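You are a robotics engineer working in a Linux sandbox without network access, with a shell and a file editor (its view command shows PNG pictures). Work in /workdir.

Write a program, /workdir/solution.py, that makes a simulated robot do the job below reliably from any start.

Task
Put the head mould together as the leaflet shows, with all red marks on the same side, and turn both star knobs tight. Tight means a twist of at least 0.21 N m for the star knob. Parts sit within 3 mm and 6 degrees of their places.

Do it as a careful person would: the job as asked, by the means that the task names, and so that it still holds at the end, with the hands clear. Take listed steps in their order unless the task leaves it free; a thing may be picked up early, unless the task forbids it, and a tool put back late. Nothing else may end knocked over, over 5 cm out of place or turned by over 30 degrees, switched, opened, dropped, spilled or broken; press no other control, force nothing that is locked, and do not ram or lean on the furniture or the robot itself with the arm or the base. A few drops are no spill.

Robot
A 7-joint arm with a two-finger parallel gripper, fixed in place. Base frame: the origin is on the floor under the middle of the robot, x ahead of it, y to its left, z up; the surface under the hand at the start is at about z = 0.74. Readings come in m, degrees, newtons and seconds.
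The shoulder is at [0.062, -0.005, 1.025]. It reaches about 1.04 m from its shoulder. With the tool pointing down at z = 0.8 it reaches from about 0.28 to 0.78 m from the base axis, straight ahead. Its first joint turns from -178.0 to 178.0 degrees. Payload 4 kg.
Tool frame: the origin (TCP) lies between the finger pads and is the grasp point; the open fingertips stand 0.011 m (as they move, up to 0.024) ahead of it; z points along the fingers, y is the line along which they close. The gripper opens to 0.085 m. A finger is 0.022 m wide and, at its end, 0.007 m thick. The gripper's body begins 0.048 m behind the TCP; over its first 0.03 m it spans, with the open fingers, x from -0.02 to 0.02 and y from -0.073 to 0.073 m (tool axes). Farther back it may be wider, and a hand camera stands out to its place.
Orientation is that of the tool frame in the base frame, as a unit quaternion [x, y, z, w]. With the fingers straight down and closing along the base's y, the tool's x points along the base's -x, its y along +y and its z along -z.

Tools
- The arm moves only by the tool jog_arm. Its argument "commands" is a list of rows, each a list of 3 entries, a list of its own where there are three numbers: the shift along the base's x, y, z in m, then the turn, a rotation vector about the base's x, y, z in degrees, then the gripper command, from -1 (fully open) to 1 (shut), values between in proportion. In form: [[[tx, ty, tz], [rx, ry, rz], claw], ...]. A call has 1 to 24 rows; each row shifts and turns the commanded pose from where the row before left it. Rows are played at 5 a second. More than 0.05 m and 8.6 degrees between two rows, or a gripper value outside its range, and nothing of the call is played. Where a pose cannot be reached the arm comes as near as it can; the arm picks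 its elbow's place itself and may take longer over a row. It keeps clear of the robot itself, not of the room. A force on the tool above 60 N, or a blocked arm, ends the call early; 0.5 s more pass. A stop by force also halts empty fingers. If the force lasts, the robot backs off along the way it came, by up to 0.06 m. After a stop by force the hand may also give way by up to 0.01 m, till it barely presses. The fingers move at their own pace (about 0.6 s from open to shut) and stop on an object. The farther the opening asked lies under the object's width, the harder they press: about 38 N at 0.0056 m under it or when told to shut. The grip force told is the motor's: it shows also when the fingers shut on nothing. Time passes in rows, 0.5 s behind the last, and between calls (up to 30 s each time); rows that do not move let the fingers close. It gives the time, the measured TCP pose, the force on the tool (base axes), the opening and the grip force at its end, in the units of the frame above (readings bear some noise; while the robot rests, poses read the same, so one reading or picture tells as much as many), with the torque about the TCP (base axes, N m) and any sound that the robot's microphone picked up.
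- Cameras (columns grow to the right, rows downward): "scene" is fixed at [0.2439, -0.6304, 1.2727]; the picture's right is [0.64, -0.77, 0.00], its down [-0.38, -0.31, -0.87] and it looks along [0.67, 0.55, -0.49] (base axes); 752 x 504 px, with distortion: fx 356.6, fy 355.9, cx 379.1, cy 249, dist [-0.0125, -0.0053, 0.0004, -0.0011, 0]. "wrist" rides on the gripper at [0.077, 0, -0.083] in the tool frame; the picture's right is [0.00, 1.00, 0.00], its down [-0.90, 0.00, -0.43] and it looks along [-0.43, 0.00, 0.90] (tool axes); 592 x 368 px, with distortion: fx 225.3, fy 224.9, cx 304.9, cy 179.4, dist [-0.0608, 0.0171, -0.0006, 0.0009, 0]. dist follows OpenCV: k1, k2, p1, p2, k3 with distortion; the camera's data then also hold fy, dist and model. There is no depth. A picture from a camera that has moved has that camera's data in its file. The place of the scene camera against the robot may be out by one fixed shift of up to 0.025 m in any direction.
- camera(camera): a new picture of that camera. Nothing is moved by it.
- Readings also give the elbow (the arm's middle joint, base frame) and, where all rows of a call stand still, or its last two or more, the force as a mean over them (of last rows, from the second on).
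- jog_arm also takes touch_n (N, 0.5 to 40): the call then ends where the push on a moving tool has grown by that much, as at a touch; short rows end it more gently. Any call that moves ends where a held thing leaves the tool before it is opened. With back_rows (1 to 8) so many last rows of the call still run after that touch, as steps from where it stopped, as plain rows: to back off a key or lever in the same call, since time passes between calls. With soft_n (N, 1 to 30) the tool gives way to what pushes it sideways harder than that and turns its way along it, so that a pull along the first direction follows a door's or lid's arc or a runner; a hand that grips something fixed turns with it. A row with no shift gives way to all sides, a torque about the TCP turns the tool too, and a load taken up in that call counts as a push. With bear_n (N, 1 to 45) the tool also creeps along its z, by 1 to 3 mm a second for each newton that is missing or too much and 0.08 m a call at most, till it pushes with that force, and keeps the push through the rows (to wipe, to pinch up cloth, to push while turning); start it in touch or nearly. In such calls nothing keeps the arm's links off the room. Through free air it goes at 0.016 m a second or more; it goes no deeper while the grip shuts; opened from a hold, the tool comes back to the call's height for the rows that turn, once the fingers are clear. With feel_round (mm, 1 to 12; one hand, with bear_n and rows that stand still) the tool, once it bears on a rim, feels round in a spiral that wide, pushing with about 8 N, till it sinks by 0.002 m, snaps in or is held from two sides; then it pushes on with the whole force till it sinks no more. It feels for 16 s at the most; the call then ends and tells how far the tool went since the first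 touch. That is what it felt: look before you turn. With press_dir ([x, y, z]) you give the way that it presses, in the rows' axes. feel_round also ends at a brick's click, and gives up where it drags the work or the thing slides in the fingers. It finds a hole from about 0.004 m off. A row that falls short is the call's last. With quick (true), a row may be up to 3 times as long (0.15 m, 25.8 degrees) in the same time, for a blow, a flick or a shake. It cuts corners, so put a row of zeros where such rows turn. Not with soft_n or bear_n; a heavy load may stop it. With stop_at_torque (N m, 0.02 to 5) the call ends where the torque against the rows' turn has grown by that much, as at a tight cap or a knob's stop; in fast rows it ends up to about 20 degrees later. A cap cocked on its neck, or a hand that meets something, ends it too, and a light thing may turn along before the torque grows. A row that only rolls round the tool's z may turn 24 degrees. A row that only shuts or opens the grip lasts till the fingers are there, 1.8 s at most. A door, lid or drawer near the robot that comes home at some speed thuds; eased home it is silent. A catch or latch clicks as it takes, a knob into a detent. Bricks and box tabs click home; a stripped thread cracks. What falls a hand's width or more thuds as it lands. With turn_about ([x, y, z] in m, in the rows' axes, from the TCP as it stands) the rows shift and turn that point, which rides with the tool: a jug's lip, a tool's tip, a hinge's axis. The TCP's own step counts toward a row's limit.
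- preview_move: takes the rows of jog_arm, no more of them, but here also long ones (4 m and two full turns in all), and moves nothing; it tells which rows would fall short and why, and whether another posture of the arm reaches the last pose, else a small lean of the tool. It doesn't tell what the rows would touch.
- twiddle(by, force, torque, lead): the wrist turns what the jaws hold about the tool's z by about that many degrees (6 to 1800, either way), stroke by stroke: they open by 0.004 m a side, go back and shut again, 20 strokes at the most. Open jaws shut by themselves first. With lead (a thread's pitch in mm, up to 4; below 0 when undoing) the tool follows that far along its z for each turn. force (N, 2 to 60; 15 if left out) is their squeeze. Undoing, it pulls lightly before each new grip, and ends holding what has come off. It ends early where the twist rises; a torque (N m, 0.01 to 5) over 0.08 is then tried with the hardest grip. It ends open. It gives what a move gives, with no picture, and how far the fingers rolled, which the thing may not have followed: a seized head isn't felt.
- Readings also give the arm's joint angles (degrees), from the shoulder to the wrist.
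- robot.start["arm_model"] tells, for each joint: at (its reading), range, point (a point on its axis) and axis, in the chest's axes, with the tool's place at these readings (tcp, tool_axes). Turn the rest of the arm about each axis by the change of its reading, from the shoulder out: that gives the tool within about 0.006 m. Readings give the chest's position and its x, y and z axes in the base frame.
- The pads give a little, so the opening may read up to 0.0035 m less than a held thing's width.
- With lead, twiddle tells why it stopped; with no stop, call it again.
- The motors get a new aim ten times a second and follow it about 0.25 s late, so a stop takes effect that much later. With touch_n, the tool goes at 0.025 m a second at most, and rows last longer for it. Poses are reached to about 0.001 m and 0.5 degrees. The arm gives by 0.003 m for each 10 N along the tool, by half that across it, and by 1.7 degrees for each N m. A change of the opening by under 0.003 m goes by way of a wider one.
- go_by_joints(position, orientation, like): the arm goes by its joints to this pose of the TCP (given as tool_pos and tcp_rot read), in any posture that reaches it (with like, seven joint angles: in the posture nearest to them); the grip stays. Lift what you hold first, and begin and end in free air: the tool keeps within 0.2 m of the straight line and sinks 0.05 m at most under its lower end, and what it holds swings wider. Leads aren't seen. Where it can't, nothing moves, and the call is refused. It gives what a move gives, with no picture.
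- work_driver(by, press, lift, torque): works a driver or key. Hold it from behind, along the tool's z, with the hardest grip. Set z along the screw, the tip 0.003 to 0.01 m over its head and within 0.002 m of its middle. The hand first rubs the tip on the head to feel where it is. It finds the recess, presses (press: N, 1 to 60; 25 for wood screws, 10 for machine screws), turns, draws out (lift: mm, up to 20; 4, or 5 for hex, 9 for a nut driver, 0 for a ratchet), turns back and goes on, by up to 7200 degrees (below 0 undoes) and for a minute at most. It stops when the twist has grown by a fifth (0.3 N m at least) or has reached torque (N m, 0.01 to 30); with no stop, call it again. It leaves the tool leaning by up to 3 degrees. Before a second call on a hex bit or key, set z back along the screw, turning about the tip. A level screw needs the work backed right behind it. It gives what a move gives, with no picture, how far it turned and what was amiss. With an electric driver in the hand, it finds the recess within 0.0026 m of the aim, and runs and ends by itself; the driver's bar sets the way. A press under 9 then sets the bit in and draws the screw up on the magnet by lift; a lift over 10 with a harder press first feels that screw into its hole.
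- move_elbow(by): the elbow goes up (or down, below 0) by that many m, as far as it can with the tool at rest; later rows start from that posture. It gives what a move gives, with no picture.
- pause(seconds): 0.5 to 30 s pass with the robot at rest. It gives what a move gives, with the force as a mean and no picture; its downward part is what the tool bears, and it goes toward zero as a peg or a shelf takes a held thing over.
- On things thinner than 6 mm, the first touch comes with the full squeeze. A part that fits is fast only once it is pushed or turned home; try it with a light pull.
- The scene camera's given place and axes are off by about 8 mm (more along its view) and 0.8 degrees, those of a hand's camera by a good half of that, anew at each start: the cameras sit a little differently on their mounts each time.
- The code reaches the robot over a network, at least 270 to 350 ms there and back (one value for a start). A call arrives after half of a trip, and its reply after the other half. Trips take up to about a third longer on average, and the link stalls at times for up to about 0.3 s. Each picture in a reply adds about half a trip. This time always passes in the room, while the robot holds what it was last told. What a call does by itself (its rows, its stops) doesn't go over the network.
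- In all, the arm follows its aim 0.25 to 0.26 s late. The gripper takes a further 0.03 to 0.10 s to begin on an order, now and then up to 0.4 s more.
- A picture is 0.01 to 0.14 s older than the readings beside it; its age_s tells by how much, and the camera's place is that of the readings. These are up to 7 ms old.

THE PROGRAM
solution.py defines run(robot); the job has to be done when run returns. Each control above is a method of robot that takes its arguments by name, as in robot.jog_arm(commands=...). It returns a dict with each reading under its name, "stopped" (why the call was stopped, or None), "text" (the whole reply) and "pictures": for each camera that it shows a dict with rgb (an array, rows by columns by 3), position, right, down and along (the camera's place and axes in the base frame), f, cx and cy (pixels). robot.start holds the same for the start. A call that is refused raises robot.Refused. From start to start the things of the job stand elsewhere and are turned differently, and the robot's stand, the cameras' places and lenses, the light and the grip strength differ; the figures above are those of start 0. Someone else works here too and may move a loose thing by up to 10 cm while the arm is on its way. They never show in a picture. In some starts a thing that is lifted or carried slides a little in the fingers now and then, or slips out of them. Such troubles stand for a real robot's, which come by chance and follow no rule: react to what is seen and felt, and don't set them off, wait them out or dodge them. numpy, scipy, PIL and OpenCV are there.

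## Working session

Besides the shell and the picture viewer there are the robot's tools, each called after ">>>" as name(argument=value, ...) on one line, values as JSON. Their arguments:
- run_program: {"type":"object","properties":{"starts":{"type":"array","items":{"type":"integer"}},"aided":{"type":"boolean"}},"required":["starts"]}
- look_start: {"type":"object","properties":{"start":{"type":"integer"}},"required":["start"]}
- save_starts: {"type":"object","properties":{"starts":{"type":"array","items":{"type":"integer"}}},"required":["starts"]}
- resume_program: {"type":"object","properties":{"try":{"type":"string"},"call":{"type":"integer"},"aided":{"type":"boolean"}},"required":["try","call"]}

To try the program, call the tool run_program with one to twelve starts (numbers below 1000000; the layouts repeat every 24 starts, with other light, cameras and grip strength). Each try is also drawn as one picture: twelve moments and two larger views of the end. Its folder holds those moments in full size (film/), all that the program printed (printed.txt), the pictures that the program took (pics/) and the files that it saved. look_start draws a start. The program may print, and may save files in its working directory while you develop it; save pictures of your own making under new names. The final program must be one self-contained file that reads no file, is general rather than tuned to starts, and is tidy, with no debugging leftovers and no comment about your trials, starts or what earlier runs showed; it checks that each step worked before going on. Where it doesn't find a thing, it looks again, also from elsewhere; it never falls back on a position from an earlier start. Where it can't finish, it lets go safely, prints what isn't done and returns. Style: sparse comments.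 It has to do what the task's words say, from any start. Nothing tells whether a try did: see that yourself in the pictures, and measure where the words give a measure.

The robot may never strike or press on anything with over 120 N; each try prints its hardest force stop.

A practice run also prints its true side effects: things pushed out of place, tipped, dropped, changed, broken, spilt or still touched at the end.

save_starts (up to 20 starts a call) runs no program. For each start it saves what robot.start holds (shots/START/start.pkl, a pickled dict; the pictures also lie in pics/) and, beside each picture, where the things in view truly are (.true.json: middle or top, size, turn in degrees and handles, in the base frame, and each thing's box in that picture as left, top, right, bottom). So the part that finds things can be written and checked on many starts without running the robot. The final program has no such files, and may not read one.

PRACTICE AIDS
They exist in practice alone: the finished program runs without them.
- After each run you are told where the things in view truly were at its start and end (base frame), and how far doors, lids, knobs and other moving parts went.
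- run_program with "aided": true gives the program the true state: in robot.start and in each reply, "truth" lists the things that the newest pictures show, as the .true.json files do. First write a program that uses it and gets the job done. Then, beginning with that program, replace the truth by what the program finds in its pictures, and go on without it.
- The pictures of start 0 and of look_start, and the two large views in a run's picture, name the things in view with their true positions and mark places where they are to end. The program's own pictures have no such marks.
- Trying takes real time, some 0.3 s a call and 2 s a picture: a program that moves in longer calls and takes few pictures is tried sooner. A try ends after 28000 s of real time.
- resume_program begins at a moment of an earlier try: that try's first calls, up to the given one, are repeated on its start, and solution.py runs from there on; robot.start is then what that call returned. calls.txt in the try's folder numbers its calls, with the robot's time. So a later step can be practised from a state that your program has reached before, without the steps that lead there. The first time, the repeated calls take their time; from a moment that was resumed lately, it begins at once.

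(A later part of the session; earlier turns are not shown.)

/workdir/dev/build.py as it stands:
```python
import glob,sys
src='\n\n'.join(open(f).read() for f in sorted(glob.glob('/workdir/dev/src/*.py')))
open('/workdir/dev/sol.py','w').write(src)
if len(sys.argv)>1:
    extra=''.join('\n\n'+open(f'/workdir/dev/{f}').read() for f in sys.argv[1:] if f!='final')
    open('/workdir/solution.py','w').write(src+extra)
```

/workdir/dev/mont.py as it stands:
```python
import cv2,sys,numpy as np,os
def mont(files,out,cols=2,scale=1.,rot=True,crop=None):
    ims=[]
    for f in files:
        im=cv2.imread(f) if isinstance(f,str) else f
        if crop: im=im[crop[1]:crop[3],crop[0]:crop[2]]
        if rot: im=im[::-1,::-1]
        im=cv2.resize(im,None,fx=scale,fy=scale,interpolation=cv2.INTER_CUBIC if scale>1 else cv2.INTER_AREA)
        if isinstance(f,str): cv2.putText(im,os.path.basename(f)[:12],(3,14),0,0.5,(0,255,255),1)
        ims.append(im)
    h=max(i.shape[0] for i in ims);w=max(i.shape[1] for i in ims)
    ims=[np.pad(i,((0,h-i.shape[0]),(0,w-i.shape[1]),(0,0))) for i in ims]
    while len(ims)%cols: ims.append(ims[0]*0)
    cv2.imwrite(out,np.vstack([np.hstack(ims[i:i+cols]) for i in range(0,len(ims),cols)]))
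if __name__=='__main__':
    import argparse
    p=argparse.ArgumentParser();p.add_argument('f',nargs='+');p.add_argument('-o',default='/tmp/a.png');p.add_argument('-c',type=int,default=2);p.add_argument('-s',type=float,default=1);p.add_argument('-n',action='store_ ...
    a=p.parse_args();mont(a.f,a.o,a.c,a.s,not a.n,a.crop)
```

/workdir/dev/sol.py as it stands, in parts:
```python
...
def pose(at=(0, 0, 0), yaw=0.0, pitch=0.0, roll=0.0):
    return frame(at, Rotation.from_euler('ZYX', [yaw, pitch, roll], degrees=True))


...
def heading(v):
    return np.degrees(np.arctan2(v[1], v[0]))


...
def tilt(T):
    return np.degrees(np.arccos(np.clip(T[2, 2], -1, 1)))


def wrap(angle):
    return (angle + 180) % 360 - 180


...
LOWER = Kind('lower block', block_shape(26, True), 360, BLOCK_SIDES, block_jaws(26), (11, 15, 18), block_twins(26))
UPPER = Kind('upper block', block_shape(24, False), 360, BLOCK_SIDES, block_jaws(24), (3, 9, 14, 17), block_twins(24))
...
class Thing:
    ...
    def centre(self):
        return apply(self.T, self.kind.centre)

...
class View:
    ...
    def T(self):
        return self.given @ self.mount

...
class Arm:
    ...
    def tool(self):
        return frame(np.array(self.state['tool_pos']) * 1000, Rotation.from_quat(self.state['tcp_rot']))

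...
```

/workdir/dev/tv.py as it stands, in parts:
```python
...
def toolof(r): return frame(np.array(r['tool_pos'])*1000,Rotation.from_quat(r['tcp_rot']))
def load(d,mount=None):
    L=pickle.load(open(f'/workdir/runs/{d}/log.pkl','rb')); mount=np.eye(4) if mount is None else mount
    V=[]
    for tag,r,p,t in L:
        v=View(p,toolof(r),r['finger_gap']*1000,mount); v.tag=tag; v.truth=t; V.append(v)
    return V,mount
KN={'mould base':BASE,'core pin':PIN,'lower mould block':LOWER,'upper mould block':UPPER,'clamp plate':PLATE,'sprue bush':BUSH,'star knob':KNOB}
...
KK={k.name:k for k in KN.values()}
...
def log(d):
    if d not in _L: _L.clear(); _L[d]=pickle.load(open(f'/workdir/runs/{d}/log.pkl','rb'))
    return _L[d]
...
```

```bash
cd /workdir/runs/022_start116; python3 - <<'E'
import json,glob
out=[]
for f in sorted(glob.glob('pics/*wrist.json'),key=lambda f:int(f[5:].split('_')[0])):
    j=json.load(open(f))
    if 1.035<j['position'][2]<1.045: continue
    n=int(f[5:].split('_')[0])
    if 190<n<900: out.append(f"{n} {[round(x*1000) for x in j['position']]}{[round(x,2) for x in j['along']]}".replace(', ',' '))
for i in range(0,len(out),3): print(' | '.join(out[i:i+3]))
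E
cd /workdir/runs; python3 - <<'E'
import cv2,glob,numpy as np
ims=[]
for d in sorted(glob.glob('018_*')+glob.glob('022_*')):
    f=sorted(glob.glob(d+'/pics/*wrist.png'),key=lambda f:int(f.split('/')[-1].split('_')[0]))[-1]
    im=cv2.imread(d+'/film.png')[600:,640:]
    im=cv2.resize(im,None,fx=0.62,fy=0.62,interpolation=cv2.INTER_AREA)
    cv2.putText(im,d[4:],(3,240),0,0.6,(255,255,255),2); ims.append(im)
ims+=[ims[0]*0]*2
cv2.imwrite('/tmp/a.png',np.vstack([np.hstack(ims[i:i+4]) for i in range(0,12,4)]))
E
```

```text
194 [707 -44 893][-0.55 0.05 -0.83] | 202 [708 -46 907][-0.55 0.05 -0.83] | 207 [415 149 998][0.21 -0.38 -0.9]
210 [415 147 892][0.21 -0.38 -0.9] | 222 [629 -38 958][-0.43 0.04 -0.9] | 226 [630 -37 903][-0.43 0.05 -0.9]
233 [631 -38 937][-0.43 0.04 -0.9] | 239 [707 29 973][0.66 -0.04 -0.75] | 241 [707 28 871][0.66 -0.04 -0.75]
257 [718 -48 935][-0.66 0.06 -0.75] | 261 [718 -47 884][-0.66 0.06 -0.75] | 272 [719 -46 876][-0.66 0.06 -0.75]
275 [719 -47 885][-0.66 0.06 -0.75] | 286 [719 -46 876][-0.66 0.06 -0.75] | 291 [720 -46 876][-0.66 0.06 -0.75]
299 [719 -45 876][-0.66 0.06 -0.75] | 304 [718 -46 877][-0.65 0.06 -0.76] | 315 [718 -47 876][-0.65 0.06 -0.75]
326 [718 -47 877][-0.65 0.06 -0.76] | 337 [718 -47 877][-0.65 0.06 -0.76] | 345 [718 -47 877][-0.64 0.06 -0.76]
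357 [717 -45 878][-0.64 0.06 -0.77] | 368 [716 -45 878][-0.64 0.06 -0.77] | 377 [716 -46 879][-0.63 0.06 -0.77]
385 [716 -47 878][-0.63 0.06 -0.77] | 396 [717 -47 878][-0.63 0.06 -0.77] | 401 [653 110 873][-0.63 0.0 -0.77]
408 [545 72 1015][0.05 0.18 -0.98] | 411 [680 14 967][-0.56 0.43 -0.7] | 415 [629 249 967][-0.33 -0.63 -0.7]
418 [529 139 1015][0.12 -0.13 -0.98] | 451 [633 110 998][-0.43 -0.0 -0.9] | 453 [636 112 891][-0.43 0.0 -0.9]
465 [544 72 1015][0.05 0.17 -0.98] | 469 [680 14 967][-0.56 0.44 -0.7] | 472 [629 249 966][-0.33 -0.63 -0.7]
475 [529 140 1015][0.12 -0.14 -0.98] | 478 [587 -45 1016][0.09 0.15 -0.98] | 482 [705 -133 967][-0.45 0.55 -0.7]
485 [710 106 967][-0.47 -0.53 -0.7] | 488 [588 23 1015][0.09 -0.16 -0.98] | 518 [587 111 998][-0.07 -0.42 -0.9]
520 [587 112 891][-0.07 -0.43 -0.9] | 532 [553 185 886][-0.0 -0.43 -0.91] | 540 [632 111 998][-0.43 0.0 -0.9]
543 [632 112 892][-0.43 -0.0 -0.9] | 558 [696 -45 958][-0.42 0.04 -0.91] | 562 [696 -46 902][-0.42 0.05 -0.91]
572 [696 -45 896][-0.42 0.05 -0.91] | 575 [694 -46 903][-0.42 0.05 -0.91] | 584 [695 -45 896][-0.42 0.04 -0.91]
596 [694 -45 935][-0.42 0.05 -0.91] | 601 [730 -77 998][0.02 0.43 -0.9] | 603 [728 -73 889][0.02 0.43 -0.9]
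620 [656 -96 956][-0.43 0.04 -0.9] | 624 [662 -41 944][-0.43 0.04 -0.9] | 637 [661 -41 960][-0.43 0.04 -0.9]
642 [653 -45 998][-0.02 -0.43 -0.9] | 644 [653 -46 928][-0.02 -0.43 -0.9] | 666 [595 -110 1015][0.11 0.15 -0.98]
669 [703 -211 967][-0.38 0.61 -0.7] | 672 [736 26 966][-0.53 -0.48 -0.7] | 675 [605 -40 1015][0.06 -0.17 -0.98]
708 [526 -97 958][0.78 -0.04 -0.63] | 710 [525 -99 860][0.78 -0.04 -0.63] | 725 [451 -184 928][0.4 0.4 -0.82]
733 [451 -213 998][0.21 0.38 -0.9] | 736 [452 -210 929][0.22 0.37 -0.9] | 747 [594 -109 1015][0.12 0.14 -0.98]
750 [702 -211 967][-0.38 0.61 -0.7] | 753 [735 27 967][-0.53 -0.48 -0.7] | 756 [604 -41 1015][0.07 -0.17 -0.98]
759 [517 -116 1015][0.12 0.14 -0.98] | 763 [620 -222 967][-0.35 0.62 -0.7] | 766 [662 14 966][-0.55 -0.46 -0.7]
769 [528 -49 1015][0.06 -0.17 -0.98] | 801 [427 -188 960][0.58 0.5 -0.65] | 803 [428 -186 856][0.58 0.49 -0.65]
817 [467 -187 940][0.28 0.48 -0.83] | 825 [453 -213 998][0.21 0.38 -0.9] | 827 [451 -213 930][0.22 0.37 -0.9]
839 [580 -108 982][0.04 0.43 -0.9] | 843 [579 -110 969][0.04 0.43 -0.9] | 851 [580 -112 972][0.03 0.43 -0.9]
856 [410 -330 998][0.07 0.43 -0.9] | 858 [410 -330 897][0.07 0.43 -0.9] | 869 [521 50 959][-0.04 -0.43 -0.9]
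873 [522 50 949][-0.04 -0.43 -0.9] | 883 [520 49 981][-0.04 -0.42 -0.9] | 886 [522 49 971][-0.04 -0.43 -0.9]
897 [452 18 972][0.35 -0.25 -0.9]
```

View /tmp/a.png

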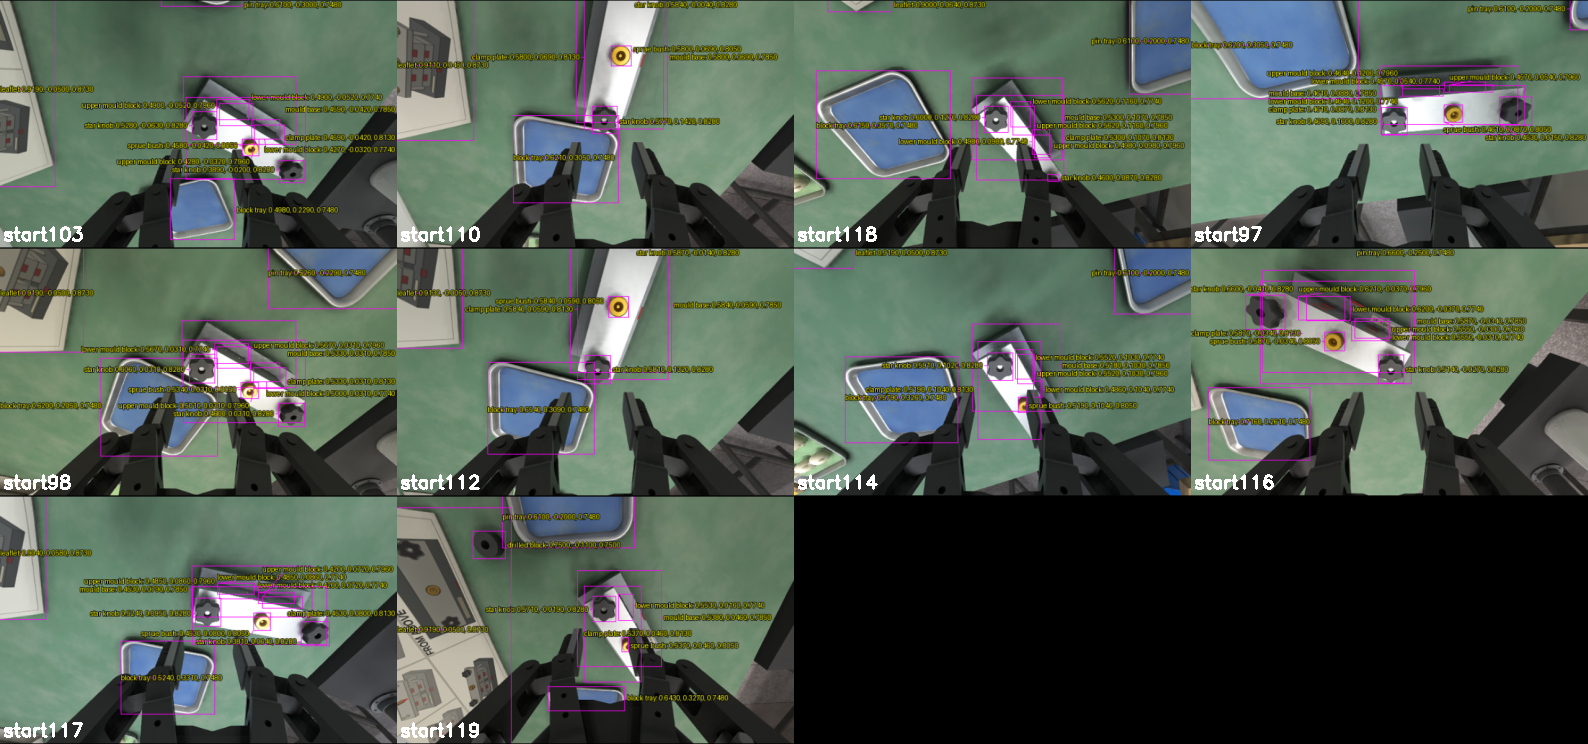

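```bash
cd /workdir/runs/022_start116/pics; python3 /workdir/dev/mont.py 257_wrist.png 261_wrist.png 272_wrist.png 304_wrist.png 396_wrist.png 401_wrist.png 562_wrist.png 572_wrist.png 596_wrist.png -c 3 -s 2 --crop 190 100 430 320 -o /tmp/b.png
```

```text
(no output)
```

View /tmp/b.png

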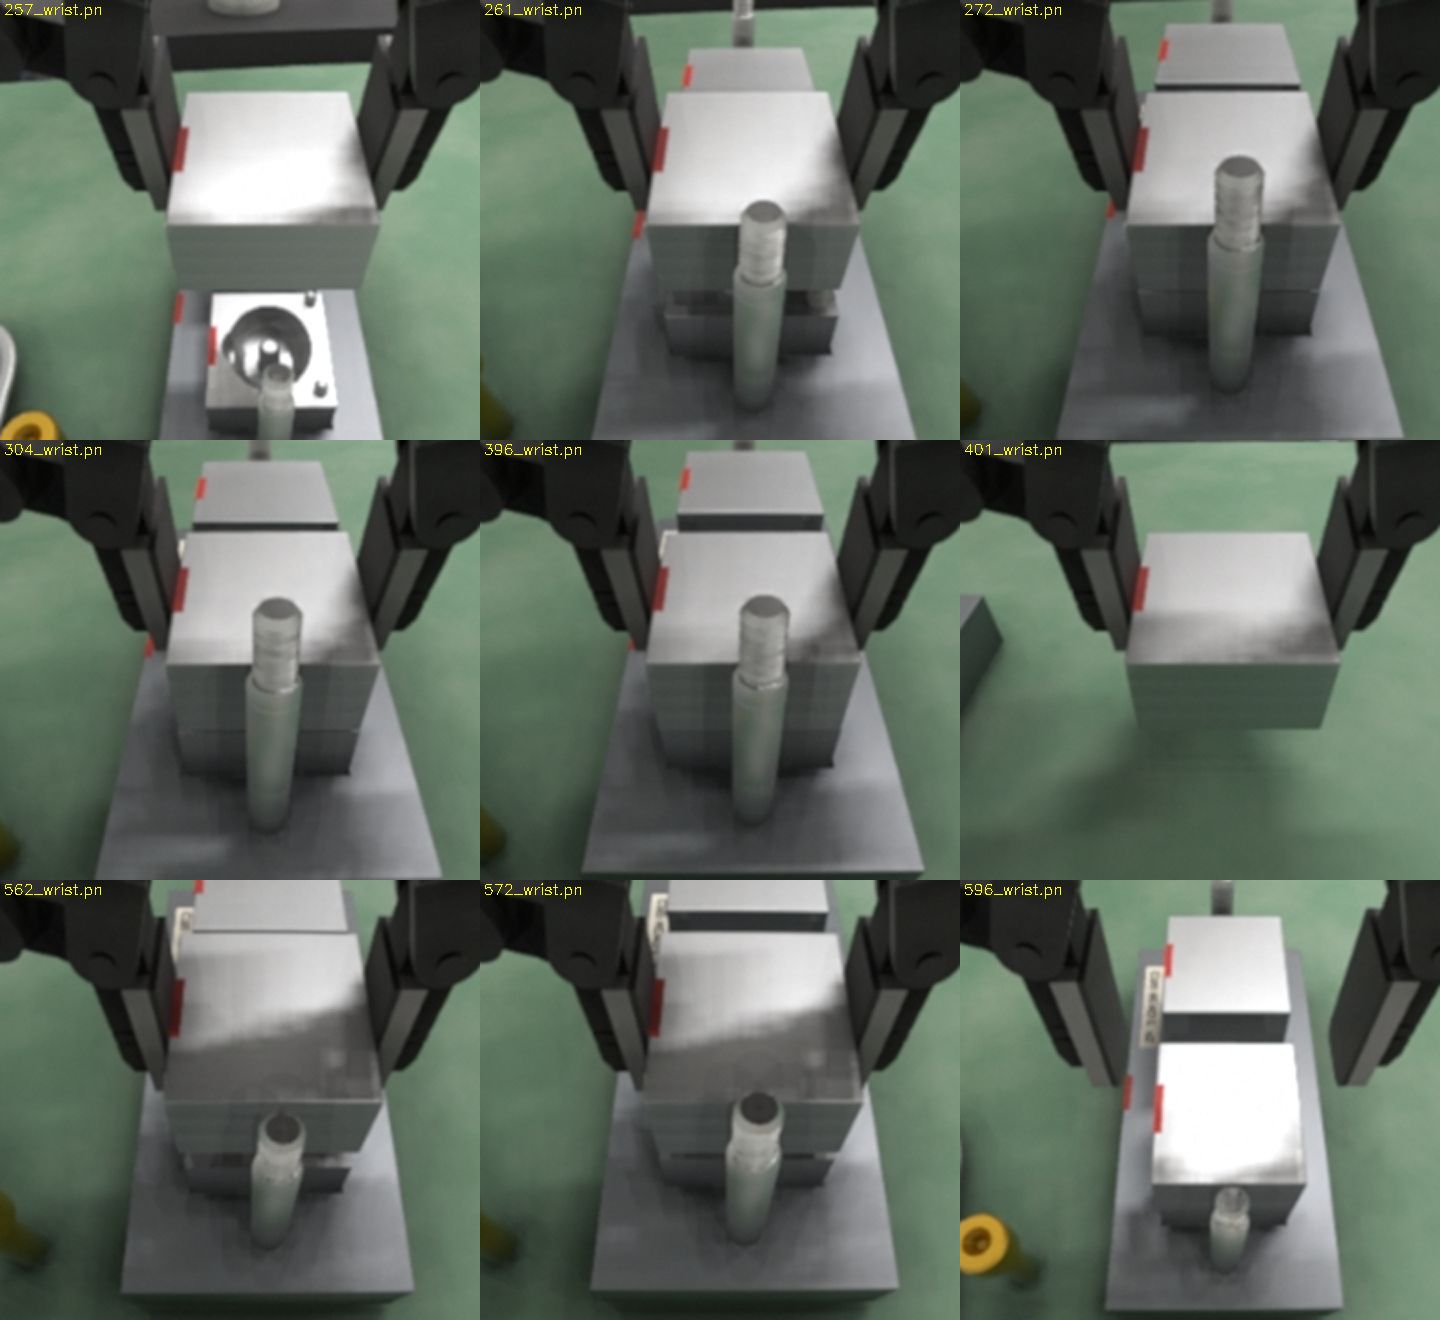

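```bash
cd /workdir/dev; cat noknob.py; cat tv.py; python3 build.py dbg.py noknob.py
```

```text
def _rd(s, seat): seat.thread_left = 0
def _ti(s, seat): s.torque_stops = 3
Job.run_down, Job.tighten = _rd, _ti
import pickle,time,sys,os
from sol import *
from mont import mont
np.set_printoptions(precision=2,suppress=True,linewidth=170)
def toolof(r): return frame(np.array(r['tool_pos'])*1000,Rotation.from_quat(r['tcp_rot']))
def load(d,mount=None):
    L=pickle.load(open(f'/workdir/runs/{d}/log.pkl','rb')); mount=np.eye(4) if mount is None else mount
    V=[]
    for tag,r,p,t in L:
        v=View(p,toolof(r),r['finger_gap']*1000,mount); v.tag=tag; v.truth=t; V.append(v)
    return V,mount
KN={'mould base':BASE,'core pin':PIN,'lower mould block':LOWER,'upper mould block':UPPER,'clamp plate':PLATE,'sprue bush':BUSH,'star knob':KNOB}
def truth(V):
    seen={}
    for v in V:
        for t in v.truth or []: seen[(t['name'],tuple(t['centre']))]=t
    return [Thing(KN[t['name']],pose((t['centre'][0]*1000,t['centre'][1]*1000,t['foot_top_z'][0]*1000),t['yaw'])) for t in seen.values() if t['name'] in KN]
def draw(v,things,sc=1,crop=None,others=False,mask=True):
    im=v.image[...,::-1].clip(0,255).astype(np.uint8).copy()
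    im=(255*(im/255.)**0.75).astype(np.uint8)
    if mask: im[v.clear==0,2]=np.minimum(im[v.clear==0,2],215)+40
    lo=np.zeros(2)
    if crop:
        c=v.project(things[0].centre); lo=np.clip(c-crop,0,np.array(im.shape[1::-1])-2*crop).astype(int); im=im[lo[1]:lo[1]+2*crop,lo[0]:lo[0]+2*crop]
    im=cv2.resize(im,None,fx=sc,fy=sc,interpolation=cv2.INTER_CUBIC)
    for t in things:
        p=v.outline(t,[o for o in things if o is not t] if others else ())[0]
        for q in (v.project(p)-lo+0.5)*sc-0.5:
            cv2.circle(im,(int(round(q[0])),int(round(q[1]))),1 if sc>2 else 0,(255,0,255),-1)
    return im
def desc(t): return f"{t.kind.name[:11]:11s} {t.T[:3,3]} yaw {heading(t.T[:3,0]):.1f} tilt {tilt(t.T):.1f} s {t.score:.2f}"
KK={k.name:k for k in KN.values()}
_L={}
def log(d):
    if d not in _L: _L.clear(); _L[d]=pickle.load(open(f'/workdir/runs/{d}/log.pkl','rb'))
    return _L[d]
def get(d,i):
    s,r,p,t=log(d)[i]; v=View(p,toolof(r),min(85,max(0,r['finger_gap']*1000)),log(d)[-1][0]['mount']); v.truth=t; v.tags=s['tags']; v.r=r
    mk=lambda e: e and Thing(KK[e[0]],e[1])
    v.base=mk(s['base']); v.loose=[mk(e) for e in s['loose']]; v.seats=[mk(e) for e in s['seats']]; v.held=[mk(e) for e in s['held']]
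    return v
def nearest(v,things,kind=None): return min([t for t in things if t and (kind is None or t.kind is kind)],key=lambda t:norm(t.centre[:2]-v.tool[:2,3]))
def parts(t,v,others=()):
    p,tg,sp,c=v.outline(t,others); return f"s {judge(t,[v],others).score:.2f} edge {v.agreement(p[None],tg[None])[0].mean():.2f} col {[(int(k),round(float(v.colour_at(sp[c==k],c[c==k])[0].mean()),2),int((c==k).sum())) for k in np.unique(c)]}"
```

>>> run_program(starts=[116,97,140,121], aided=true)

```text
start 116: the program ran to its end; ended at 719 s after 458 calls; force stops 0; side effects: none; picture: runs/023_start116/film.png
truly, at the start (base frame, m): mould base middle [0.587, -0.034, 0.785], turned -5.0 degrees; core pin middle [0.611, -0.284, 0.76], turned 141.0 degrees; lower mould block middle [0.671, 0.297, 0.76], turned -90.0 degrees; upper mould block middle [0.453, 0.081, 0.752], turned 119.0 degrees; core pin middle [0.48, -0.22, 0.756], turned -56.0 degrees; lower mould block middle [0.682, 0.214, 0.76], turned -74.0 degrees; upper mould block middle [0.807, 0.023, 0.752], turned 176.0 degrees; clamp plate middle [0.735, 0.0, 0.745], turned -93.0 degrees; sprue bush middle [0.651, -0.122, 0.763], turned -162.0 degrees; star knob middle [0.423, -0.255, 0.75], turned 141.0 degrees; star knob middle [0.596, -0.434, 0.75], turned 70.0 degrees; block tray middle [0.716, 0.261, 0.748], turned -82.0 degrees
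truly, at the end (base frame, m): mould base middle [0.587, -0.034, 0.785], turned -5.0 degrees; lower mould block middle [0.62, -0.037, 0.774], turned -5.0 degrees; upper mould block middle [0.555, -0.03, 0.796], turned -6.0 degrees; lower mould block middle [0.555, -0.031, 0.774], turned -6.0 degrees; upper mould block middle [0.62, -0.036, 0.796], turned -5.0 degrees; clamp plate middle [0.587, -0.034, 0.813], turned -5.0 degrees; sprue bush middle [0.586, -0.034, 0.805], turned 119.0 degrees; star knob middle [0.515, -0.027, 0.835], turned -65.0 degrees; star knob middle [0.66, -0.041, 0.835], turned 25.0 degrees; drilled block middle [0.8, -0.16, 0.75], turned -90.0 degrees; pin tray middle [0.66, -0.25, 0.748], turned -90.0 degrees; leaflet middle [0.959, 0.044, 0.873], turned -88.0 degrees; block tray middle [0.716, 0.261, 0.748], turned -82.0 degrees
The mould is together and tight.

start 97: the program ran to its end; ended at 880 s after 485 calls; force stops 0; side effects: none; picture: runs/023_start97/film.png
truly, at the start (base frame, m): mould base middle [0.461, 0.087, 0.785], turned -96.0 degrees; core pin middle [0.749, -0.047, 0.756], turned -74.0 degrees; lower mould block middle [0.58, 0.347, 0.76], turned -98.0 degrees; upper mould block middle [0.764, 0.201, 0.752], turned -21.0 degrees; core pin middle [0.447, -0.347, 0.756], turned -131.0 degrees; lower mould block middle [0.58, 0.263, 0.76], turned -82.0 degrees; upper mould block middle [0.442, 0.232, 0.752], turned 48.0 degrees; clamp plate middle [0.685, 0.05, 0.745], turned -93.0 degrees; sprue bush middle [0.793, -0.071, 0.763], turned -179.0 degrees; star knob middle [0.568, 0.006, 0.75], turned -11.0 degrees; star knob middle [0.745, -0.215, 0.75], turned 132.0 degrees; block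 tray middle [0.62, 0.305, 0.748], turned -90.0 degrees
truly, at the end (base frame, m): mould base middle [0.461, 0.088, 0.785], turned -96.0 degrees; lower mould block middle [0.457, 0.055, 0.774], turned -97.0 degrees; upper mould block middle [0.457, 0.054, 0.796], turned -97.0 degrees; lower mould block middle [0.464, 0.121, 0.774], turned -96.0 degrees; upper mould block middle [0.464, 0.121, 0.796], turned -96.0 degrees; clamp plate middle [0.461, 0.088, 0.813], turned -96.0 degrees; sprue bush middle [0.461, 0.088, 0.805], turned 70.0 degrees; star knob middle [0.469, 0.16, 0.835], turned 129.0 degrees; star knob middle [0.453, 0.015, 0.835], turned 99.0 degrees; pin tray middle [0.61, -0.2, 0.748], turned -90.0 degrees; drilled block middle [0.75, -0.11, 0.75], turned -90.0 degrees; block tray middle [0.62, 0.305, 0.748], turned -90.0 degrees
Setback: the star knob slipped out of the fingers.
The mould is together and tight.

start 140: the program ran to its end; ended at 604 s after 354 calls; force stops 0; side effects: none; picture: runs/023_start140/film.png
truly, at the start (base frame, m): mould base middle [0.587, -0.034, 0.785], turned -5.0 degrees; core pin middle [0.611, -0.284, 0.76], turned 141.0 degrees; lower mould block middle [0.671, 0.297, 0.76], turned -90.0 degrees; upper mould block middle [0.453, 0.081, 0.752], turned 119.0 degrees; core pin middle [0.48, -0.22, 0.756], turned -56.0 degrees; lower mould block middle [0.682, 0.214, 0.76], turned -74.0 degrees; upper mould block middle [0.807, 0.023, 0.752], turned 176.0 degrees; clamp plate middle [0.735, 0.0, 0.745], turned -93.0 degrees; sprue bush middle [0.651, -0.122, 0.763], turned -162.0 degrees; star knob middle [0.423, -0.255, 0.75], turned 141.0 degrees; star knob middle [0.596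, -0.434, 0.75], turned 70.0 degrees; block tray middle [0.716, 0.261, 0.748], turned -82.0 degrees
truly, at the end (base frame, m): mould base middle [0.587, -0.034, 0.785], turned -5.0 degrees; lower mould block middle [0.62, -0.037, 0.774], turned -5.0 degrees; upper mould block middle [0.555, -0.031, 0.796], turned -6.0 degrees; lower mould block middle [0.555, -0.031, 0.774], turned -6.0 degrees; upper mould block middle [0.62, -0.037, 0.796], turned -5.0 degrees; clamp plate middle [0.587, -0.034, 0.813], turned 175.0 degrees; sprue bush middle [0.588, -0.035, 0.805], turned 134.0 degrees; star knob middle [0.515, -0.027, 0.835], turned 159.0 degrees; star knob middle [0.66, -0.041, 0.835], turned -140.0 degrees; drilled block middle [0.8, -0.16, 0.75], turned -90.0 degrees; pin tray middle [0.66, -0.25, 0.748], turned -90.0 degrees; leaflet middle [0.959, 0.044, 0.873], turned -88.0 degrees; block tray middle [0.716, 0.261, 0.748], turned -82.0 degrees
The mould is together and tight.

start 121: the program ran to its end; ended at 645 s after 363 calls; force stops 0; side effects: none; picture: runs/023_start121/film.png
truly, at the start (base frame, m): mould base middle [0.461, 0.088, 0.785], turned -96.0 degrees; core pin middle [0.749, -0.047, 0.756], turned -74.0 degrees; lower mould block middle [0.58, 0.347, 0.76], turned -98.0 degrees; upper mould block middle [0.764, 0.201, 0.752], turned -21.0 degrees; core pin middle [0.447, -0.347, 0.756], turned -131.0 degrees; lower mould block middle [0.58, 0.263, 0.76], turned -82.0 degrees; upper mould block middle [0.442, 0.232, 0.752], turned 48.0 degrees; clamp plate middle [0.685, 0.05, 0.745], turned -93.0 degrees; sprue bush middle [0.793, -0.071, 0.763], turned -179.0 degrees; star knob middle [0.568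, 0.006, 0.75], turned -11.0 degrees; star knob middle [0.745, -0.215, 0.75], turned 132.0 degrees; block tray middle [0.62, 0.305, 0.748], turned -90.0 degrees
truly, at the end (base frame, m): mould base middle [0.46, 0.088, 0.785], turned -96.0 degrees; lower mould block middle [0.457, 0.055, 0.774], turned -96.0 degrees; upper mould block middle [0.457, 0.054, 0.796], turned -96.0 degrees; lower mould block middle [0.464, 0.12, 0.774], turned -97.0 degrees; upper mould block middle [0.464, 0.12, 0.796], turned -97.0 degrees; clamp plate middle [0.461, 0.088, 0.813], turned 84.0 degrees; sprue bush middle [0.461, 0.088, 0.805], turned -110.0 degrees; star knob middle [0.468, 0.16, 0.835], turned 158.0 degrees; star knob middle [0.453, 0.015, 0.835], turned 100.0 degrees; pin tray middle [0.61, -0.2, 0.748], turned -90.0 degrees; drilled block middle [0.75, -0.11, 0.75], turned -90.0 degrees; block tray middle [0.62, 0.305, 0.748], turned -90.0 degrees
The mould is together and tight.
```

```bash
cd /workdir/dev; cat > thold.py <<'E'
from tv import *
names={v:k for k,v in KN.items()}
for d in sys.argv[1:]:
    print('==',d)
    for i,(s,r,p,t) in enumerate(log(d)):
        if not s['held']: continue
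        nxt=log(d)[i+1][0]
        k=KK[s['held'][0][0]]; th=Thing(k,s['held'][0][1]); tool=toolof(r)
        c=[x for x in t or [] if x['name']==names[k]]
        if not c: print(i,k.name,'not in truth'); continue
        x=min(c,key=lambda x:norm(np.array(x['centre'])[:2]*1000-th.centre[:2]))
        cen=np.r_[np.array(x['centre'])[:2]*1000,np.mean(x['foot_top_z'])*1000]
        e=cen-th.centre; h=heading(tool[:3,1])-90
        e=pose(yaw=-h)[:3,:3]@e
        print(i,k.name[:5],'lean %.0f'%(180-tilt(tool)),'true-est',e.round(1),'h %.1f'%(np.ptp(x['foot_top_z'])*1000-k.size[2]),'z %.1f'%(x['foot_top_z'][0]*1000-740),'dyaw %.1f'%wrap(x['yaw']-heading(th.T[:3,0])) if k.period>200 else '')
E
./py thold.py 023_start116 023_start97 | cut -c1-100
```

```text
== 023_start116
16 core  lean 0 true-est [-0.6  0.   0.1] h 1.0 z 59.0 
17 core  lean 0 true-est [-0.1 -0.1 -0.6] h 0.0 z 23.0 
21 core  lean 0 true-est [-0.6 -0.3 -0. ] h -0.0 z 60.0 
22 core  lean 0 true-est [-0.4  0.1 -1.7] h 0.0 z 23.0 
26 lower lean 0 true-est [-0.6  0.4 -0.8] h 0.0 z 110.0 dyaw -0.5
27 lower lean 0 true-est [-0.7 -0.5 -0. ] h -0.0 z 48.0 dyaw -0.5
28 lower lean 0 true-est [-1.2 -0.7 -0.2] h 0.0 z 24.0 dyaw -0.6
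29 lower lean 0 true-est [-0.8  0.5 -0.7] h -0.0 z 49.0 dyaw -0.6
33 lower lean 8 true-est [ 0.2 -0.4 -6.6] h 1.0 z 104.0 dyaw 0.3
34 lower lean 8 true-est [-0.4  0.  -1. ] h -0.0 z 48.0 dyaw 0.3
38 upper lean 0 true-est [-0.  -0.4 -3.2] h 0.0 z 107.0 dyaw -0.5
39 upper lean 1 true-est [ 0.3 -0.2 -0.5] h 1.0 z 56.0 dyaw -0.0
40 upper lean 0 true-est [-0.4  0.3 -0.9] h -0.0 z 50.0 dyaw 0.5
41 upper lean 1 true-est [-0.4  0.6 -0. ] h -0.0 z 56.0 dyaw -0.1
42 upper lean 0 true-est [-0.9  0.3 -0.2] h -0.0 z 50.0 dyaw 0.5
43 upper lean 0 true-est [-0.6  0.   0.2] h -0.0 z 50.0 dyaw -0.3
44 upper lean 0 true-est [-1.6  0.4 -0.4] h -0.0 z 50.0 dyaw -0.3
45 upper lean 0 true-est [-0.4  0.2  0.2] h -0.0 z 50.0 dyaw 0.2
46 upper lean 0 true-est [-1.3  0.2 -0.4] h -0.0 z 50.0 dyaw 0.1
47 upper lean 1 true-est [-0.9  0.2  0.8] h -0.0 z 50.0 dyaw -0.4
48 upper lean 0 true-est [-1.5 -0.2  0. ] h -0.0 z 50.0 dyaw -0.4
52 upper lean 16 true-est [-0.2 -0.   0.1] h 0.0 z 107.0 dyaw 0.5
53 upper lean 16 true-est [ 0.  -0.5 -0.6] h 0.0 z 107.0 dyaw 0.0
54 upper lean 16 true-est [-0.6  0.2 -0.5] h 1.0 z 54.0 dyaw -0.2
58 clamp lean 0 true-est [-0.7 -0.3 -0.3] h 1.0 z 110.0 
59 clamp lean 1 true-est [-0.6  0.5 -0. ] h 1.0 z 97.0 
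63 sprue lean 0 true-est [-0.1  0.8  0.5] h 0.0 z 99.0 
64 sprue lean 1 true-est [ 0.1  0.7 -0.1] h 0.0 z 84.0 
68 star  lean 0 true-est [-0.6  0.2 -0.1] h -0.5 z 110.0 
69 star  lean 0 true-est [0.2 0.2 0.2] h -0.5 z 98.0 
73 star  lean 8 true-est [-1.2 -0.1 -0.3] h 0.5 z 108.0 
74 star  lean 8 true-est [-0.7 -0.4  0.8] h 0.5 z 98.0 
== 023_start97
16 core  lean 0 true-est [-0.9  0.1 -0.1] h -0.0 z 60.0 
17 core  lean 0 true-est [ 0.2 -0.  -0.2] h 0.0 z 24.0 
21 core  lean 8 true-est [-0.3 -0.3  0.5] h 0.0 z 89.0 
22 core  lean 8 true-est [-1.3 -0.1 -0.3] h 0.0 z 24.0 
26 lower lean 0 true-est [-0.1  0.4 -0.2] h 0.0 z 110.0 dyaw 0.0
27 lower lean 0 true-est [-0.  -0.2 -1.2] h -0.0 z 49.0 dyaw 0.0
31 lower lean 0 true-est [ 0.3  0.4 -0.2] h 1.0 z 109.0 dyaw 0.2
32 lower lean 0 true-est [ 0.8  0.2 -0.5] h -0.0 z 49.0 dyaw 0.1
36 upper lean 0 true-est [-0.3 -0.4  0.1] h 0.0 z 110.0 dyaw 0.3
37 upper lean 0 true-est [-1.1  0.1 -0.6] h -0.0 z 56.0 dyaw 0.2
41 upper lean 16 true-est [ 0.1 -0.2 -0.6] h 0.0 z 109.0 dyaw -0.6
42 upper lean 15 true-est [ 0.3  0.5 -0.5] h 1.0 z 55.0 dyaw -0.6
43 upper lean 16 true-est [-0.6  0.4 -0.9] h 1.0 z 49.0 dyaw -0.6
44 upper lean 15 true-est [-0.  -0.2 -0.3] h -0.0 z 55.0 dyaw -0.6
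48 clamp lean 0 true-est [-0.4  0.6 -0.4] h 1.0 z 109.0 
49 clamp lean 0 true-est [ 0.1 -0.3 -0.2] h 1.0 z 97.0 
50 clamp lean 1 true-est [-1.2 -0.2 -5.1] h -0.0 z 68.0 
54 sprue lean 16 true-est [-0.5  0.2  0.4] h 0.0 z 98.0 
55 sprue lean 16 true-est [-0.7 -0.1  0. ] h 0.0 z 84.0 
59 star  lean 0 true-est [-0.1 -0.4  0. ] h -0.5 z 111.0 
60 star  lean 1 true-est [-0.5  0.   0.5] h 0.5 z 97.0 
78 star  lean 1 true-est [-0.8 -0.4  0. ] h 0.5 z 40.0 
81 star  lean 58 true-est [-0.1 -0.2  1.1] h 9.5 z 42.0 
84 star  lean 58 true-est [ 0.4 -0.4  1.1] h -0.5 z 42.0 
87 star  lean 0 true-est [-1.2  0.3  0.6] h 1.5 z 110.0 
88 star  lean 0 true-est [-0.7  0.1  0.7] h 0.5 z 110.0 
89 star  lean 0 true-est [-1.4 -0.3  0.5] h 0.5 z 97.0 
```

```bash
cd /workdir/dev; cat > tbias.py <<'E'
from tv import *
import glob
names={v:k for k,v in KN.items()}
R=[]
for f in sorted(glob.glob('/workdir/runs/0[012]*/log.pkl')):
    d=f.split('/')[-2]
    try:
        L=log(d); L[0][0]['held']
    except Exception as e: continue
    cur=None
    for i,(s,r,p,t) in enumerate(L[:-1]):
        n=L[i+1][0]
        if s['held'] and s['held'][0][0]=='upper block' and 'insert' in s['tags'] and t:
            tool=toolof(r); up=Thing(UPPER,s['held'][0][1])
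            lo=min((Thing(LOWER,e[1]) for e in n['seats'][2:4] if e),key=lambda l:norm((l.centre-up.centre)[:2]))
            if up.T[2,3]-lo.T[2,3]>42: continue
            def tr(th):
                c=[x for x in t if x['name']==names[th.kind]]
                x=min(c,key=lambda x:norm(np.array(x['centre'])[:2]*1000-th.centre[:2]))
                return np.array(x['centre'])[:2]*1000-th.centre[:2]
            try: eu,el=tr(up),tr(lo)
            except ValueError: continue
            Q=pose(yaw=90-heading(tool[:3,1]))[:2,:2]
            if cur is None: cur=[d,180-tilt(tool),[],[]]; R.append(cur)
            cur[2].append(Q@eu); cur[3].append(Q@el)
        elif not s['held']: cur=None
for d,l,u,lo in R: print(d,'lean %2.0f'%l,'n',len(u),'up',np.mean(u,0).round(1),'lo',np.mean(lo,0).round(1),'diff',(np.mean(u,0)-np.mean(lo,0)).round(1))
D=np.array([np.mean(u,0)-np.mean(lo,0) for d,l,u,lo in R]); D=D[norm(D,axis=1)<4]; print(D.mean(0),D.std(0),len(D))
E
./py tbias.py | awk 'NR%2==1{a=$0;next}{print a" | "$0}END{print}' | sed 's/  */ /g' | tail -45
```

```text
013_start10 lean 1 n 1 up [0.1 0.4] lo [-0.3 0.8] diff [ 0.4 -0.4] | 013_start10 lean 16 n 1 up [0.1 0. ] lo [-0.2 0.3] diff [ 0.3 -0.3]
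013_start19 lean 0 n 1 up [-0.3 0.3] lo [ 0.1 -0.4] diff [-0.4 0.6] | 013_start19 lean 0 n 1 up [-0.7 -0.2] lo [-0.7 -0.7] diff [0. 0.5]
013_start3 lean 9 n 1 up [0. 0.3] lo [ 0. -0.1] diff [0. 0.4] | 013_start3 lean 0 n 1 up [-0.8 0.1] lo [ 0.3 -0.8] diff [-1.1 0.9]
013_start5 lean 0 n 1 up [-1. -0.2] lo [-0.3 0.3] diff [-0.6 -0.5] | 013_start5 lean 0 n 1 up [-0.1 -0.3] lo [-0.3 0.1] diff [ 0.2 -0.5]
014_start12 lean 1 n 1 up [-0.4 0.2] lo [-0.7 -0. ] diff [0.2 0.3] | 014_start12 lean 8 n 1 up [-0.4 -0.4] lo [-0.6 0. ] diff [ 0.2 -0.4]
014_start13 lean 8 n 1 up [-0.1 0.4] lo [ 0.2 -0.5] diff [-0.3 0.9] | 014_start13 lean 0 n 1 up [0. 0.3] lo [ 0.3 -0.4] diff [-0.2 0.7]
014_start4 lean 16 n 1 up [-0. -0.1] lo [-0.9 -0.3] diff [0.8 0.2] | 014_start4 lean 8 n 1 up [-0.6 0.5] lo [-0. 0.6] diff [-0.6 -0.1]
014_start6 lean 0 n 1 up [-0.4 -0.6] lo [ 0. -1.2] diff [-0.4 0.6] | 014_start6 lean 1 n 3 up [-1. -0.] lo [-0.1 -0.4] diff [-0.9 0.3]
014_start8 lean 0 n 1 up [0.3 0.2] lo [-0.5 -0.9] diff [0.8 1.2] | 014_start8 lean 16 n 1 up [-1. 0.] lo [-1.6 -0.4] diff [0.7 0.5]
014_start9 lean 0 n 3 up [-0.2 -0.2] lo [-0.2 -0.8] diff [0.1 0.6] | 014_start9 lean 8 n 1 up [-0.1 0.3] lo [-1.3 0.4] diff [ 1.2 -0.1]
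016_start0 lean 0 n 1 up [-0.7 -0.4] lo [-0.8 0. ] diff [ 0.1 -0.4] | 016_start0 lean 16 n 1 up [-1. 0.4] lo [-1.6 0.7] diff [ 0.5 -0.3]
016_start11 lean 0 n 1 up [-0.8 -0.6] lo [-0. -0.] diff [-0.8 -0.6] | 016_start11 lean 15 n 1 up [-0.3 -0.2] lo [-0.4 -0.3] diff [0.1 0.1]
016_start16 lean 0 n 1 up [-1.2 0.1] lo [-0.3 -0.3] diff [-0.9 0.4] | 016_start16 lean 9 n 1 up [-0.4 0.4] lo [-0.1 -0. ] diff [-0.3 0.4]
016_start21 lean 1 n 1 up [0.3 0.4] lo [-0.8 0.1] diff [1. 0.3] | 017_start15 lean 0 n 1 up [-0.9 0. ] lo [-0.3 -0.4] diff [-0.6 0.4]
017_start15 lean 0 n 1 up [0. 0.2] lo [ 0.4 -0.1] diff [-0.4 0.4] | 017_start17 lean 0 n 1 up [-0.3 -0.3] lo [-0.1 0.2] diff [-0.2 -0.5]
017_start17 lean 8 n 1 up [-0.6 0.5] lo [-0.6 -0. ] diff [0. 0.5] | 017_start18 lean 0 n 16 up [-1. -0.3] lo [-0.7 -0.4] diff [-0.3 0.1]
017_start18 lean 0 n 16 up [-1.2 -0.3] lo [-0.7 -0.5] diff [-0.5 0.1] | 017_start18 lean 1 n 16 up [-1.1 -0.1] lo [-0.8 -0.4] diff [-0.3 0.3]
017_start18 lean 0 n 16 up [-0.9 -0.2] lo [-0.9 -0.3] diff [-0. 0.1] | 017_start18 lean 0 n 1 up [-1. -0.3] lo [-1.2 0.1] diff [ 0.2 -0.4]
017_start20 lean 1 n 1 up [-0.6 0.3] lo [ 0. -0.1] diff [-0.6 0.4] | 017_start20 lean 0 n 16 up [-0.7 -0.3] lo [-0. -0.6] diff [-0.6 0.3]
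017_start20 lean 0 n 16 up [-0.7 -0.4] lo [ 0.3 -0.5] diff [-0.9 0.1] | 017_start20 lean 0 n 16 up [-0.6 -0.4] lo [-0. -0.6] diff [-0.6 0.2]
017_start20 lean 1 n 16 up [-0.6 -0.4] lo [-0. -0.6] diff [-0.6 0.3] | 017_start20 lean 1 n 16 up [-0.8 -0.2] lo [ 0.4 -0.6] diff [-1.2 0.4]
017_start20 lean 1 n 16 up [-0.2 -0.3] lo [ 0.2 -0.6] diff [-0.4 0.3] | 017_start20 lean 0 n 16 up [-0.6 -0.3] lo [ 0. -0.7] diff [-0.6 0.5]
023_start116 lean 1 n 10 up [-0.8 0.2] lo [-4.1 0.4] diff [ 3.3 -0.3] | 023_start116 lean 16 n 1 up [-0.6 0.2] lo [-1.2 0.2] diff [0.6 0. ]
023_start121 lean 0 n 1 up [-0.7 0.7] lo [-1. -0.3] diff [0.3 1. ] | 023_start121 lean 17 n 1 up [-0. -0.1] lo [-0.4 0.3] diff [ 0.4 -0.5]
023_start140 lean 1 n 1 up [ 0.1 -0.5] lo [-0.9 -0.3] diff [ 1. -0.1] | 023_start140 lean 16 n 1 up [-0.5 0. ] lo [-0.1 -0.2] diff [-0.4 0.3]
023_start97 lean 0 n 1 up [-1.1 0.1] lo [-0.3 0.1] diff [-0.8 0. ] | 023_start97 lean 15 n 3 up [-0.1 0.2] lo [-1.9 -0.2] diff [1.8 0.4]
[-0.03 0.19] [0.78 0.42] 52
```

```bash
cd /workdir/runs; grep -v "settle" 023_start116/dbg.txt | awk '$3 ~ /#(3[4-9]|4[0-9]|5[0-5])$/' | cut -c1-150; echo; grep -v "settle" 023_start97/dbg.txt | awk '$3 ~ /#(4[0-5])$/' | cut -c1-150
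```

```text
 309.0   386 #34   hold [-0.2 -0.   0.2] [-0.  -0.3  0. ] 0.66
 315.5   395 #34   stop ['jog'] stopped in row 12: the force on the tool changed by as much  [621.1 -36.6 798.1] [-0.2, -0.5, -0.4] gap 46.3 
 315.5   395 #34   in [0.2 0.4 1.1] [-11.3, 54.7, -15.6, 69.0, 13.8, 65.5, -10.7]
 319.1   404 #35   SEATED lower [618.9 -36.3 758. ] y-5.6 t0.0 s0.73 e0.76 [-0.3  0.4  0. ]
 319.1   407 #35 PICK upper [452.7  81.5 740.1] y119.1 t0.0 s0.60 e0.66 w46 lean 0 roll 107 open 18 cost 0.0
 355.9   444 #37   picked gap 45.9 hold [-0.4  0.  23.9] moved [ 0.4 -0.3 -0.1] [10.2, 38.5, -1.8, 114.8, 2.5, 26.7, 105.1]
 363.0   454 #38   hold [-0.3  0.   2.2] [ 0.   0.3 -0. ] 0.41
 363.0   454 #38   base True [-3.1  0.1] -0.09 0.64
 368.1   460 #39   hold [-0.3 -0.  -0.3] [ 0.   0.1 -0. ] 0.53
 372.6   465 #39   stop ['jog'] stopped in row 5: the force on the tool changed by as much a [550.9 -30.7 816.7] [-0.4, 0.2, 0.5] gap 45.9 
 372.6   467 #40   hold [-0.2  0.   0.6] [ 0.   0.1 -0. ] 0.6
 375.3   472 #41   hold [-0.2  0.   0. ] [-0.  -0.1 -0. ] 0.71
 378.6   476 #41   stop ['jog'] stopped in row 5: the force on the tool changed by as much a [551.9 -29.7 816.7] [-0.8, 0.2, 1.2] gap 45.9 
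 378.6   477 #42   hold [-0.2  0.   0.2] [ 0.  -0.1 -0. ] 0.76
 391.2   490 #42   stop ['jog'] stopped in row 4: the force on the tool changed by as much a [552.3 -31.  816.5] [0.4, 0.4, -0.5] gap 45.9 
 391.2   491 #43   hold [-0.2  0.  -0.1] [ 0.  -0.1 -0. ] 0.72
 403.7   506 #43   stop ['jog'] stopped in row 3: the force on the tool changed by as much a [552.5 -28.5 816.9] [-0.5, 1.1, 0.5] gap 45.9 
 403.7   509 #44   hold [ 0.1 -0.   0.4] [ 0.  -0.1 -0. ] 0.78
 407.9   514 #44   stop ['jog'] stopped in row 4: the force on the tool changed by as much a [552.6 -29.9 816.7] [-0.2, 0.1, 0.8] gap 45.9 
 407.9   516 #45   hold [-0.2 -0.1 -0.6] [ 0.   0.1 -0. ] 0.7
 413.2   522 #45   stop ['jog'] stopped in row 4: the force on the tool changed by as much a [550.9 -29.8 816.8] [0.0, 0.1, -0.2] gap 45.9 
 413.2   523 #46   hold [0.  0.  0.9] [ 0.  -0.1 -0. ] 0.77
 425.9   538 #46   stop ['jog'] stopped in row 4: the force on the tool changed by as much a [552.2 -32.  816.4] [0.0, 0.1, -0.3] gap 45.9 
 425.9   540 #47   hold [-0.1 -0.  -0.5] [ 0. -0. -0.] 0.73
 433.7   548 #47   stop ['jog'] stopped in row 4: the force on the tool changed by as much a [552.7 -31.2 816.7] [-0.3, -0.9, -0.4] gap 45.9 
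 433.7   550 #48   hold [-0.  -0.   0.2] [ 0.  -0.1 -0. ] 0.75
 438.3   556 #48   stop ['jog'] stopped in row 5: the force on the tool changed by as much a [554.5 -30.5 810.9] [-1.0, 0.0, 0.3] gap 45.9 
 438.3   556 #48   in [ 2.5  0.1 -0. ] [14.1, 42.8, 28.6, 95.6, -26.0, 48.1, 20.0]
 442.1   560 #49   SEATED upper [553.7 -30.3 784. ] y-5.2 t0.0 s0.74 e0.76 [ 2.4  0.2 -0. ]
 442.1   561 #49 PICK upper [806.5  23.3 740.1] y176.2 t0.0 s0.52 e0.57 w46 lean 16 roll 174 open 18 cost 3.5
 471.6   578 #51   picked gap 46.2 hold [ 2.8 -0.  26.8] moved [ 0.4 -0.4  0.1] [-7.8, 67.5, -28.6, 52.0, 36.4, 51.3, 155.3]
 481.3   589 #52   hold [-0.3  0.  -0.8] [ 0.   0.2 -0. ] 0.6
 481.3   590 #52   base False [0. 0.] 0.0 0.37
 484.8   594 #53   hold [-0.2  0.   0.2] [ 0.   0.2 -0. ] 0.64
 484.8   594 #53   base True [2.3 0. ] 0.15 0.69
 490.2   600 #54   hold [-0.2  0.   0.2] [ 0. -0. -0.] 0.5
 495.0   605 #54   stop ['jog'] stopped in row 5: the force on the tool changed by as much a [623.2 -36.9 811.2] [-1.4, -1.4, 0.0] gap 46.2 
 495.0   605 #54   in [1.  0.2 1. ] [-2.9, 59.9, 3.0, 53.9, -2.9, 82.6, 0.3]
 498.6   608 #55   SEATED upper [619.2 -36.5 784. ] y-5.3 t0.0 s0.71 e0.79 [ 0.1  0.1 -0. ]
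 498.6   609 #55 PICK clamp [734.6   0.3 740. ] y87.0 t0.0 s0.75 e0.80 w48 lean 0 roll -93 open 18 cost 1.3

 405.9   486 #40   picked gap 46.1 hold [-2.6 -0.  26.8] moved [ 0.3 -0.   0.2] [20.5, 65.2, 0.4, 50.6, 12.6, 52.9, 132.1]
 413.5   497 #41   hold [-0.2 -0.  -0.4] [-0.  -0.2  0. ] 0.67
 413.5   497 #41   base True [ 0.  -0.9] 0.03 0.82
 418.9   504 #42   hold [-0.1  0.  -0.2] [-0.  -0.1  0. ] 0.5
 418.9   504 #42   base True [-0.2 -1.7] -0.13 0.64
 427.3   512 #42   stop ['jog'] stopped in row 4: the force on the tool changed by as much a [457.8  56.1 816.7] [-0.4, 1.1, -0.7] gap 46.1 
 427.3   514 #43   hold [-0.  -0.   0.5] [-0.  -0.1  0. ] 0.69
 430.0   519 #44   hold [-0.1 -0.   0.1] [-0. -0.  0.] 0.58
 437.6   527 #44   stop ['jog'] stopped in row 6: the force on the tool changed by as much a [456.9  56.7 811.4] [0.2, -0.5, 0.2] gap 46.1 
 437.6   527 #44   in [-0.5 -0.5  0.6] [34.0, 36.9, 22.2, 109.5, 2.0, 41.3, 66.8]
 441.4   532 #45   base True [0.  1.2] -0.01 0.67
 441.4   532 #45   SEATED upper [456.9  54.2 783.9] y-96.8 t0.0 s0.72 e0.80 [ 0.3 -0.2  0. ]
 441.4   532 #45 PICK clamp [685.   49.7 740.4] y87.0 t0.0 s0.80 e0.84 w48 lean 0 roll -98 open 18 cost 0.0
```

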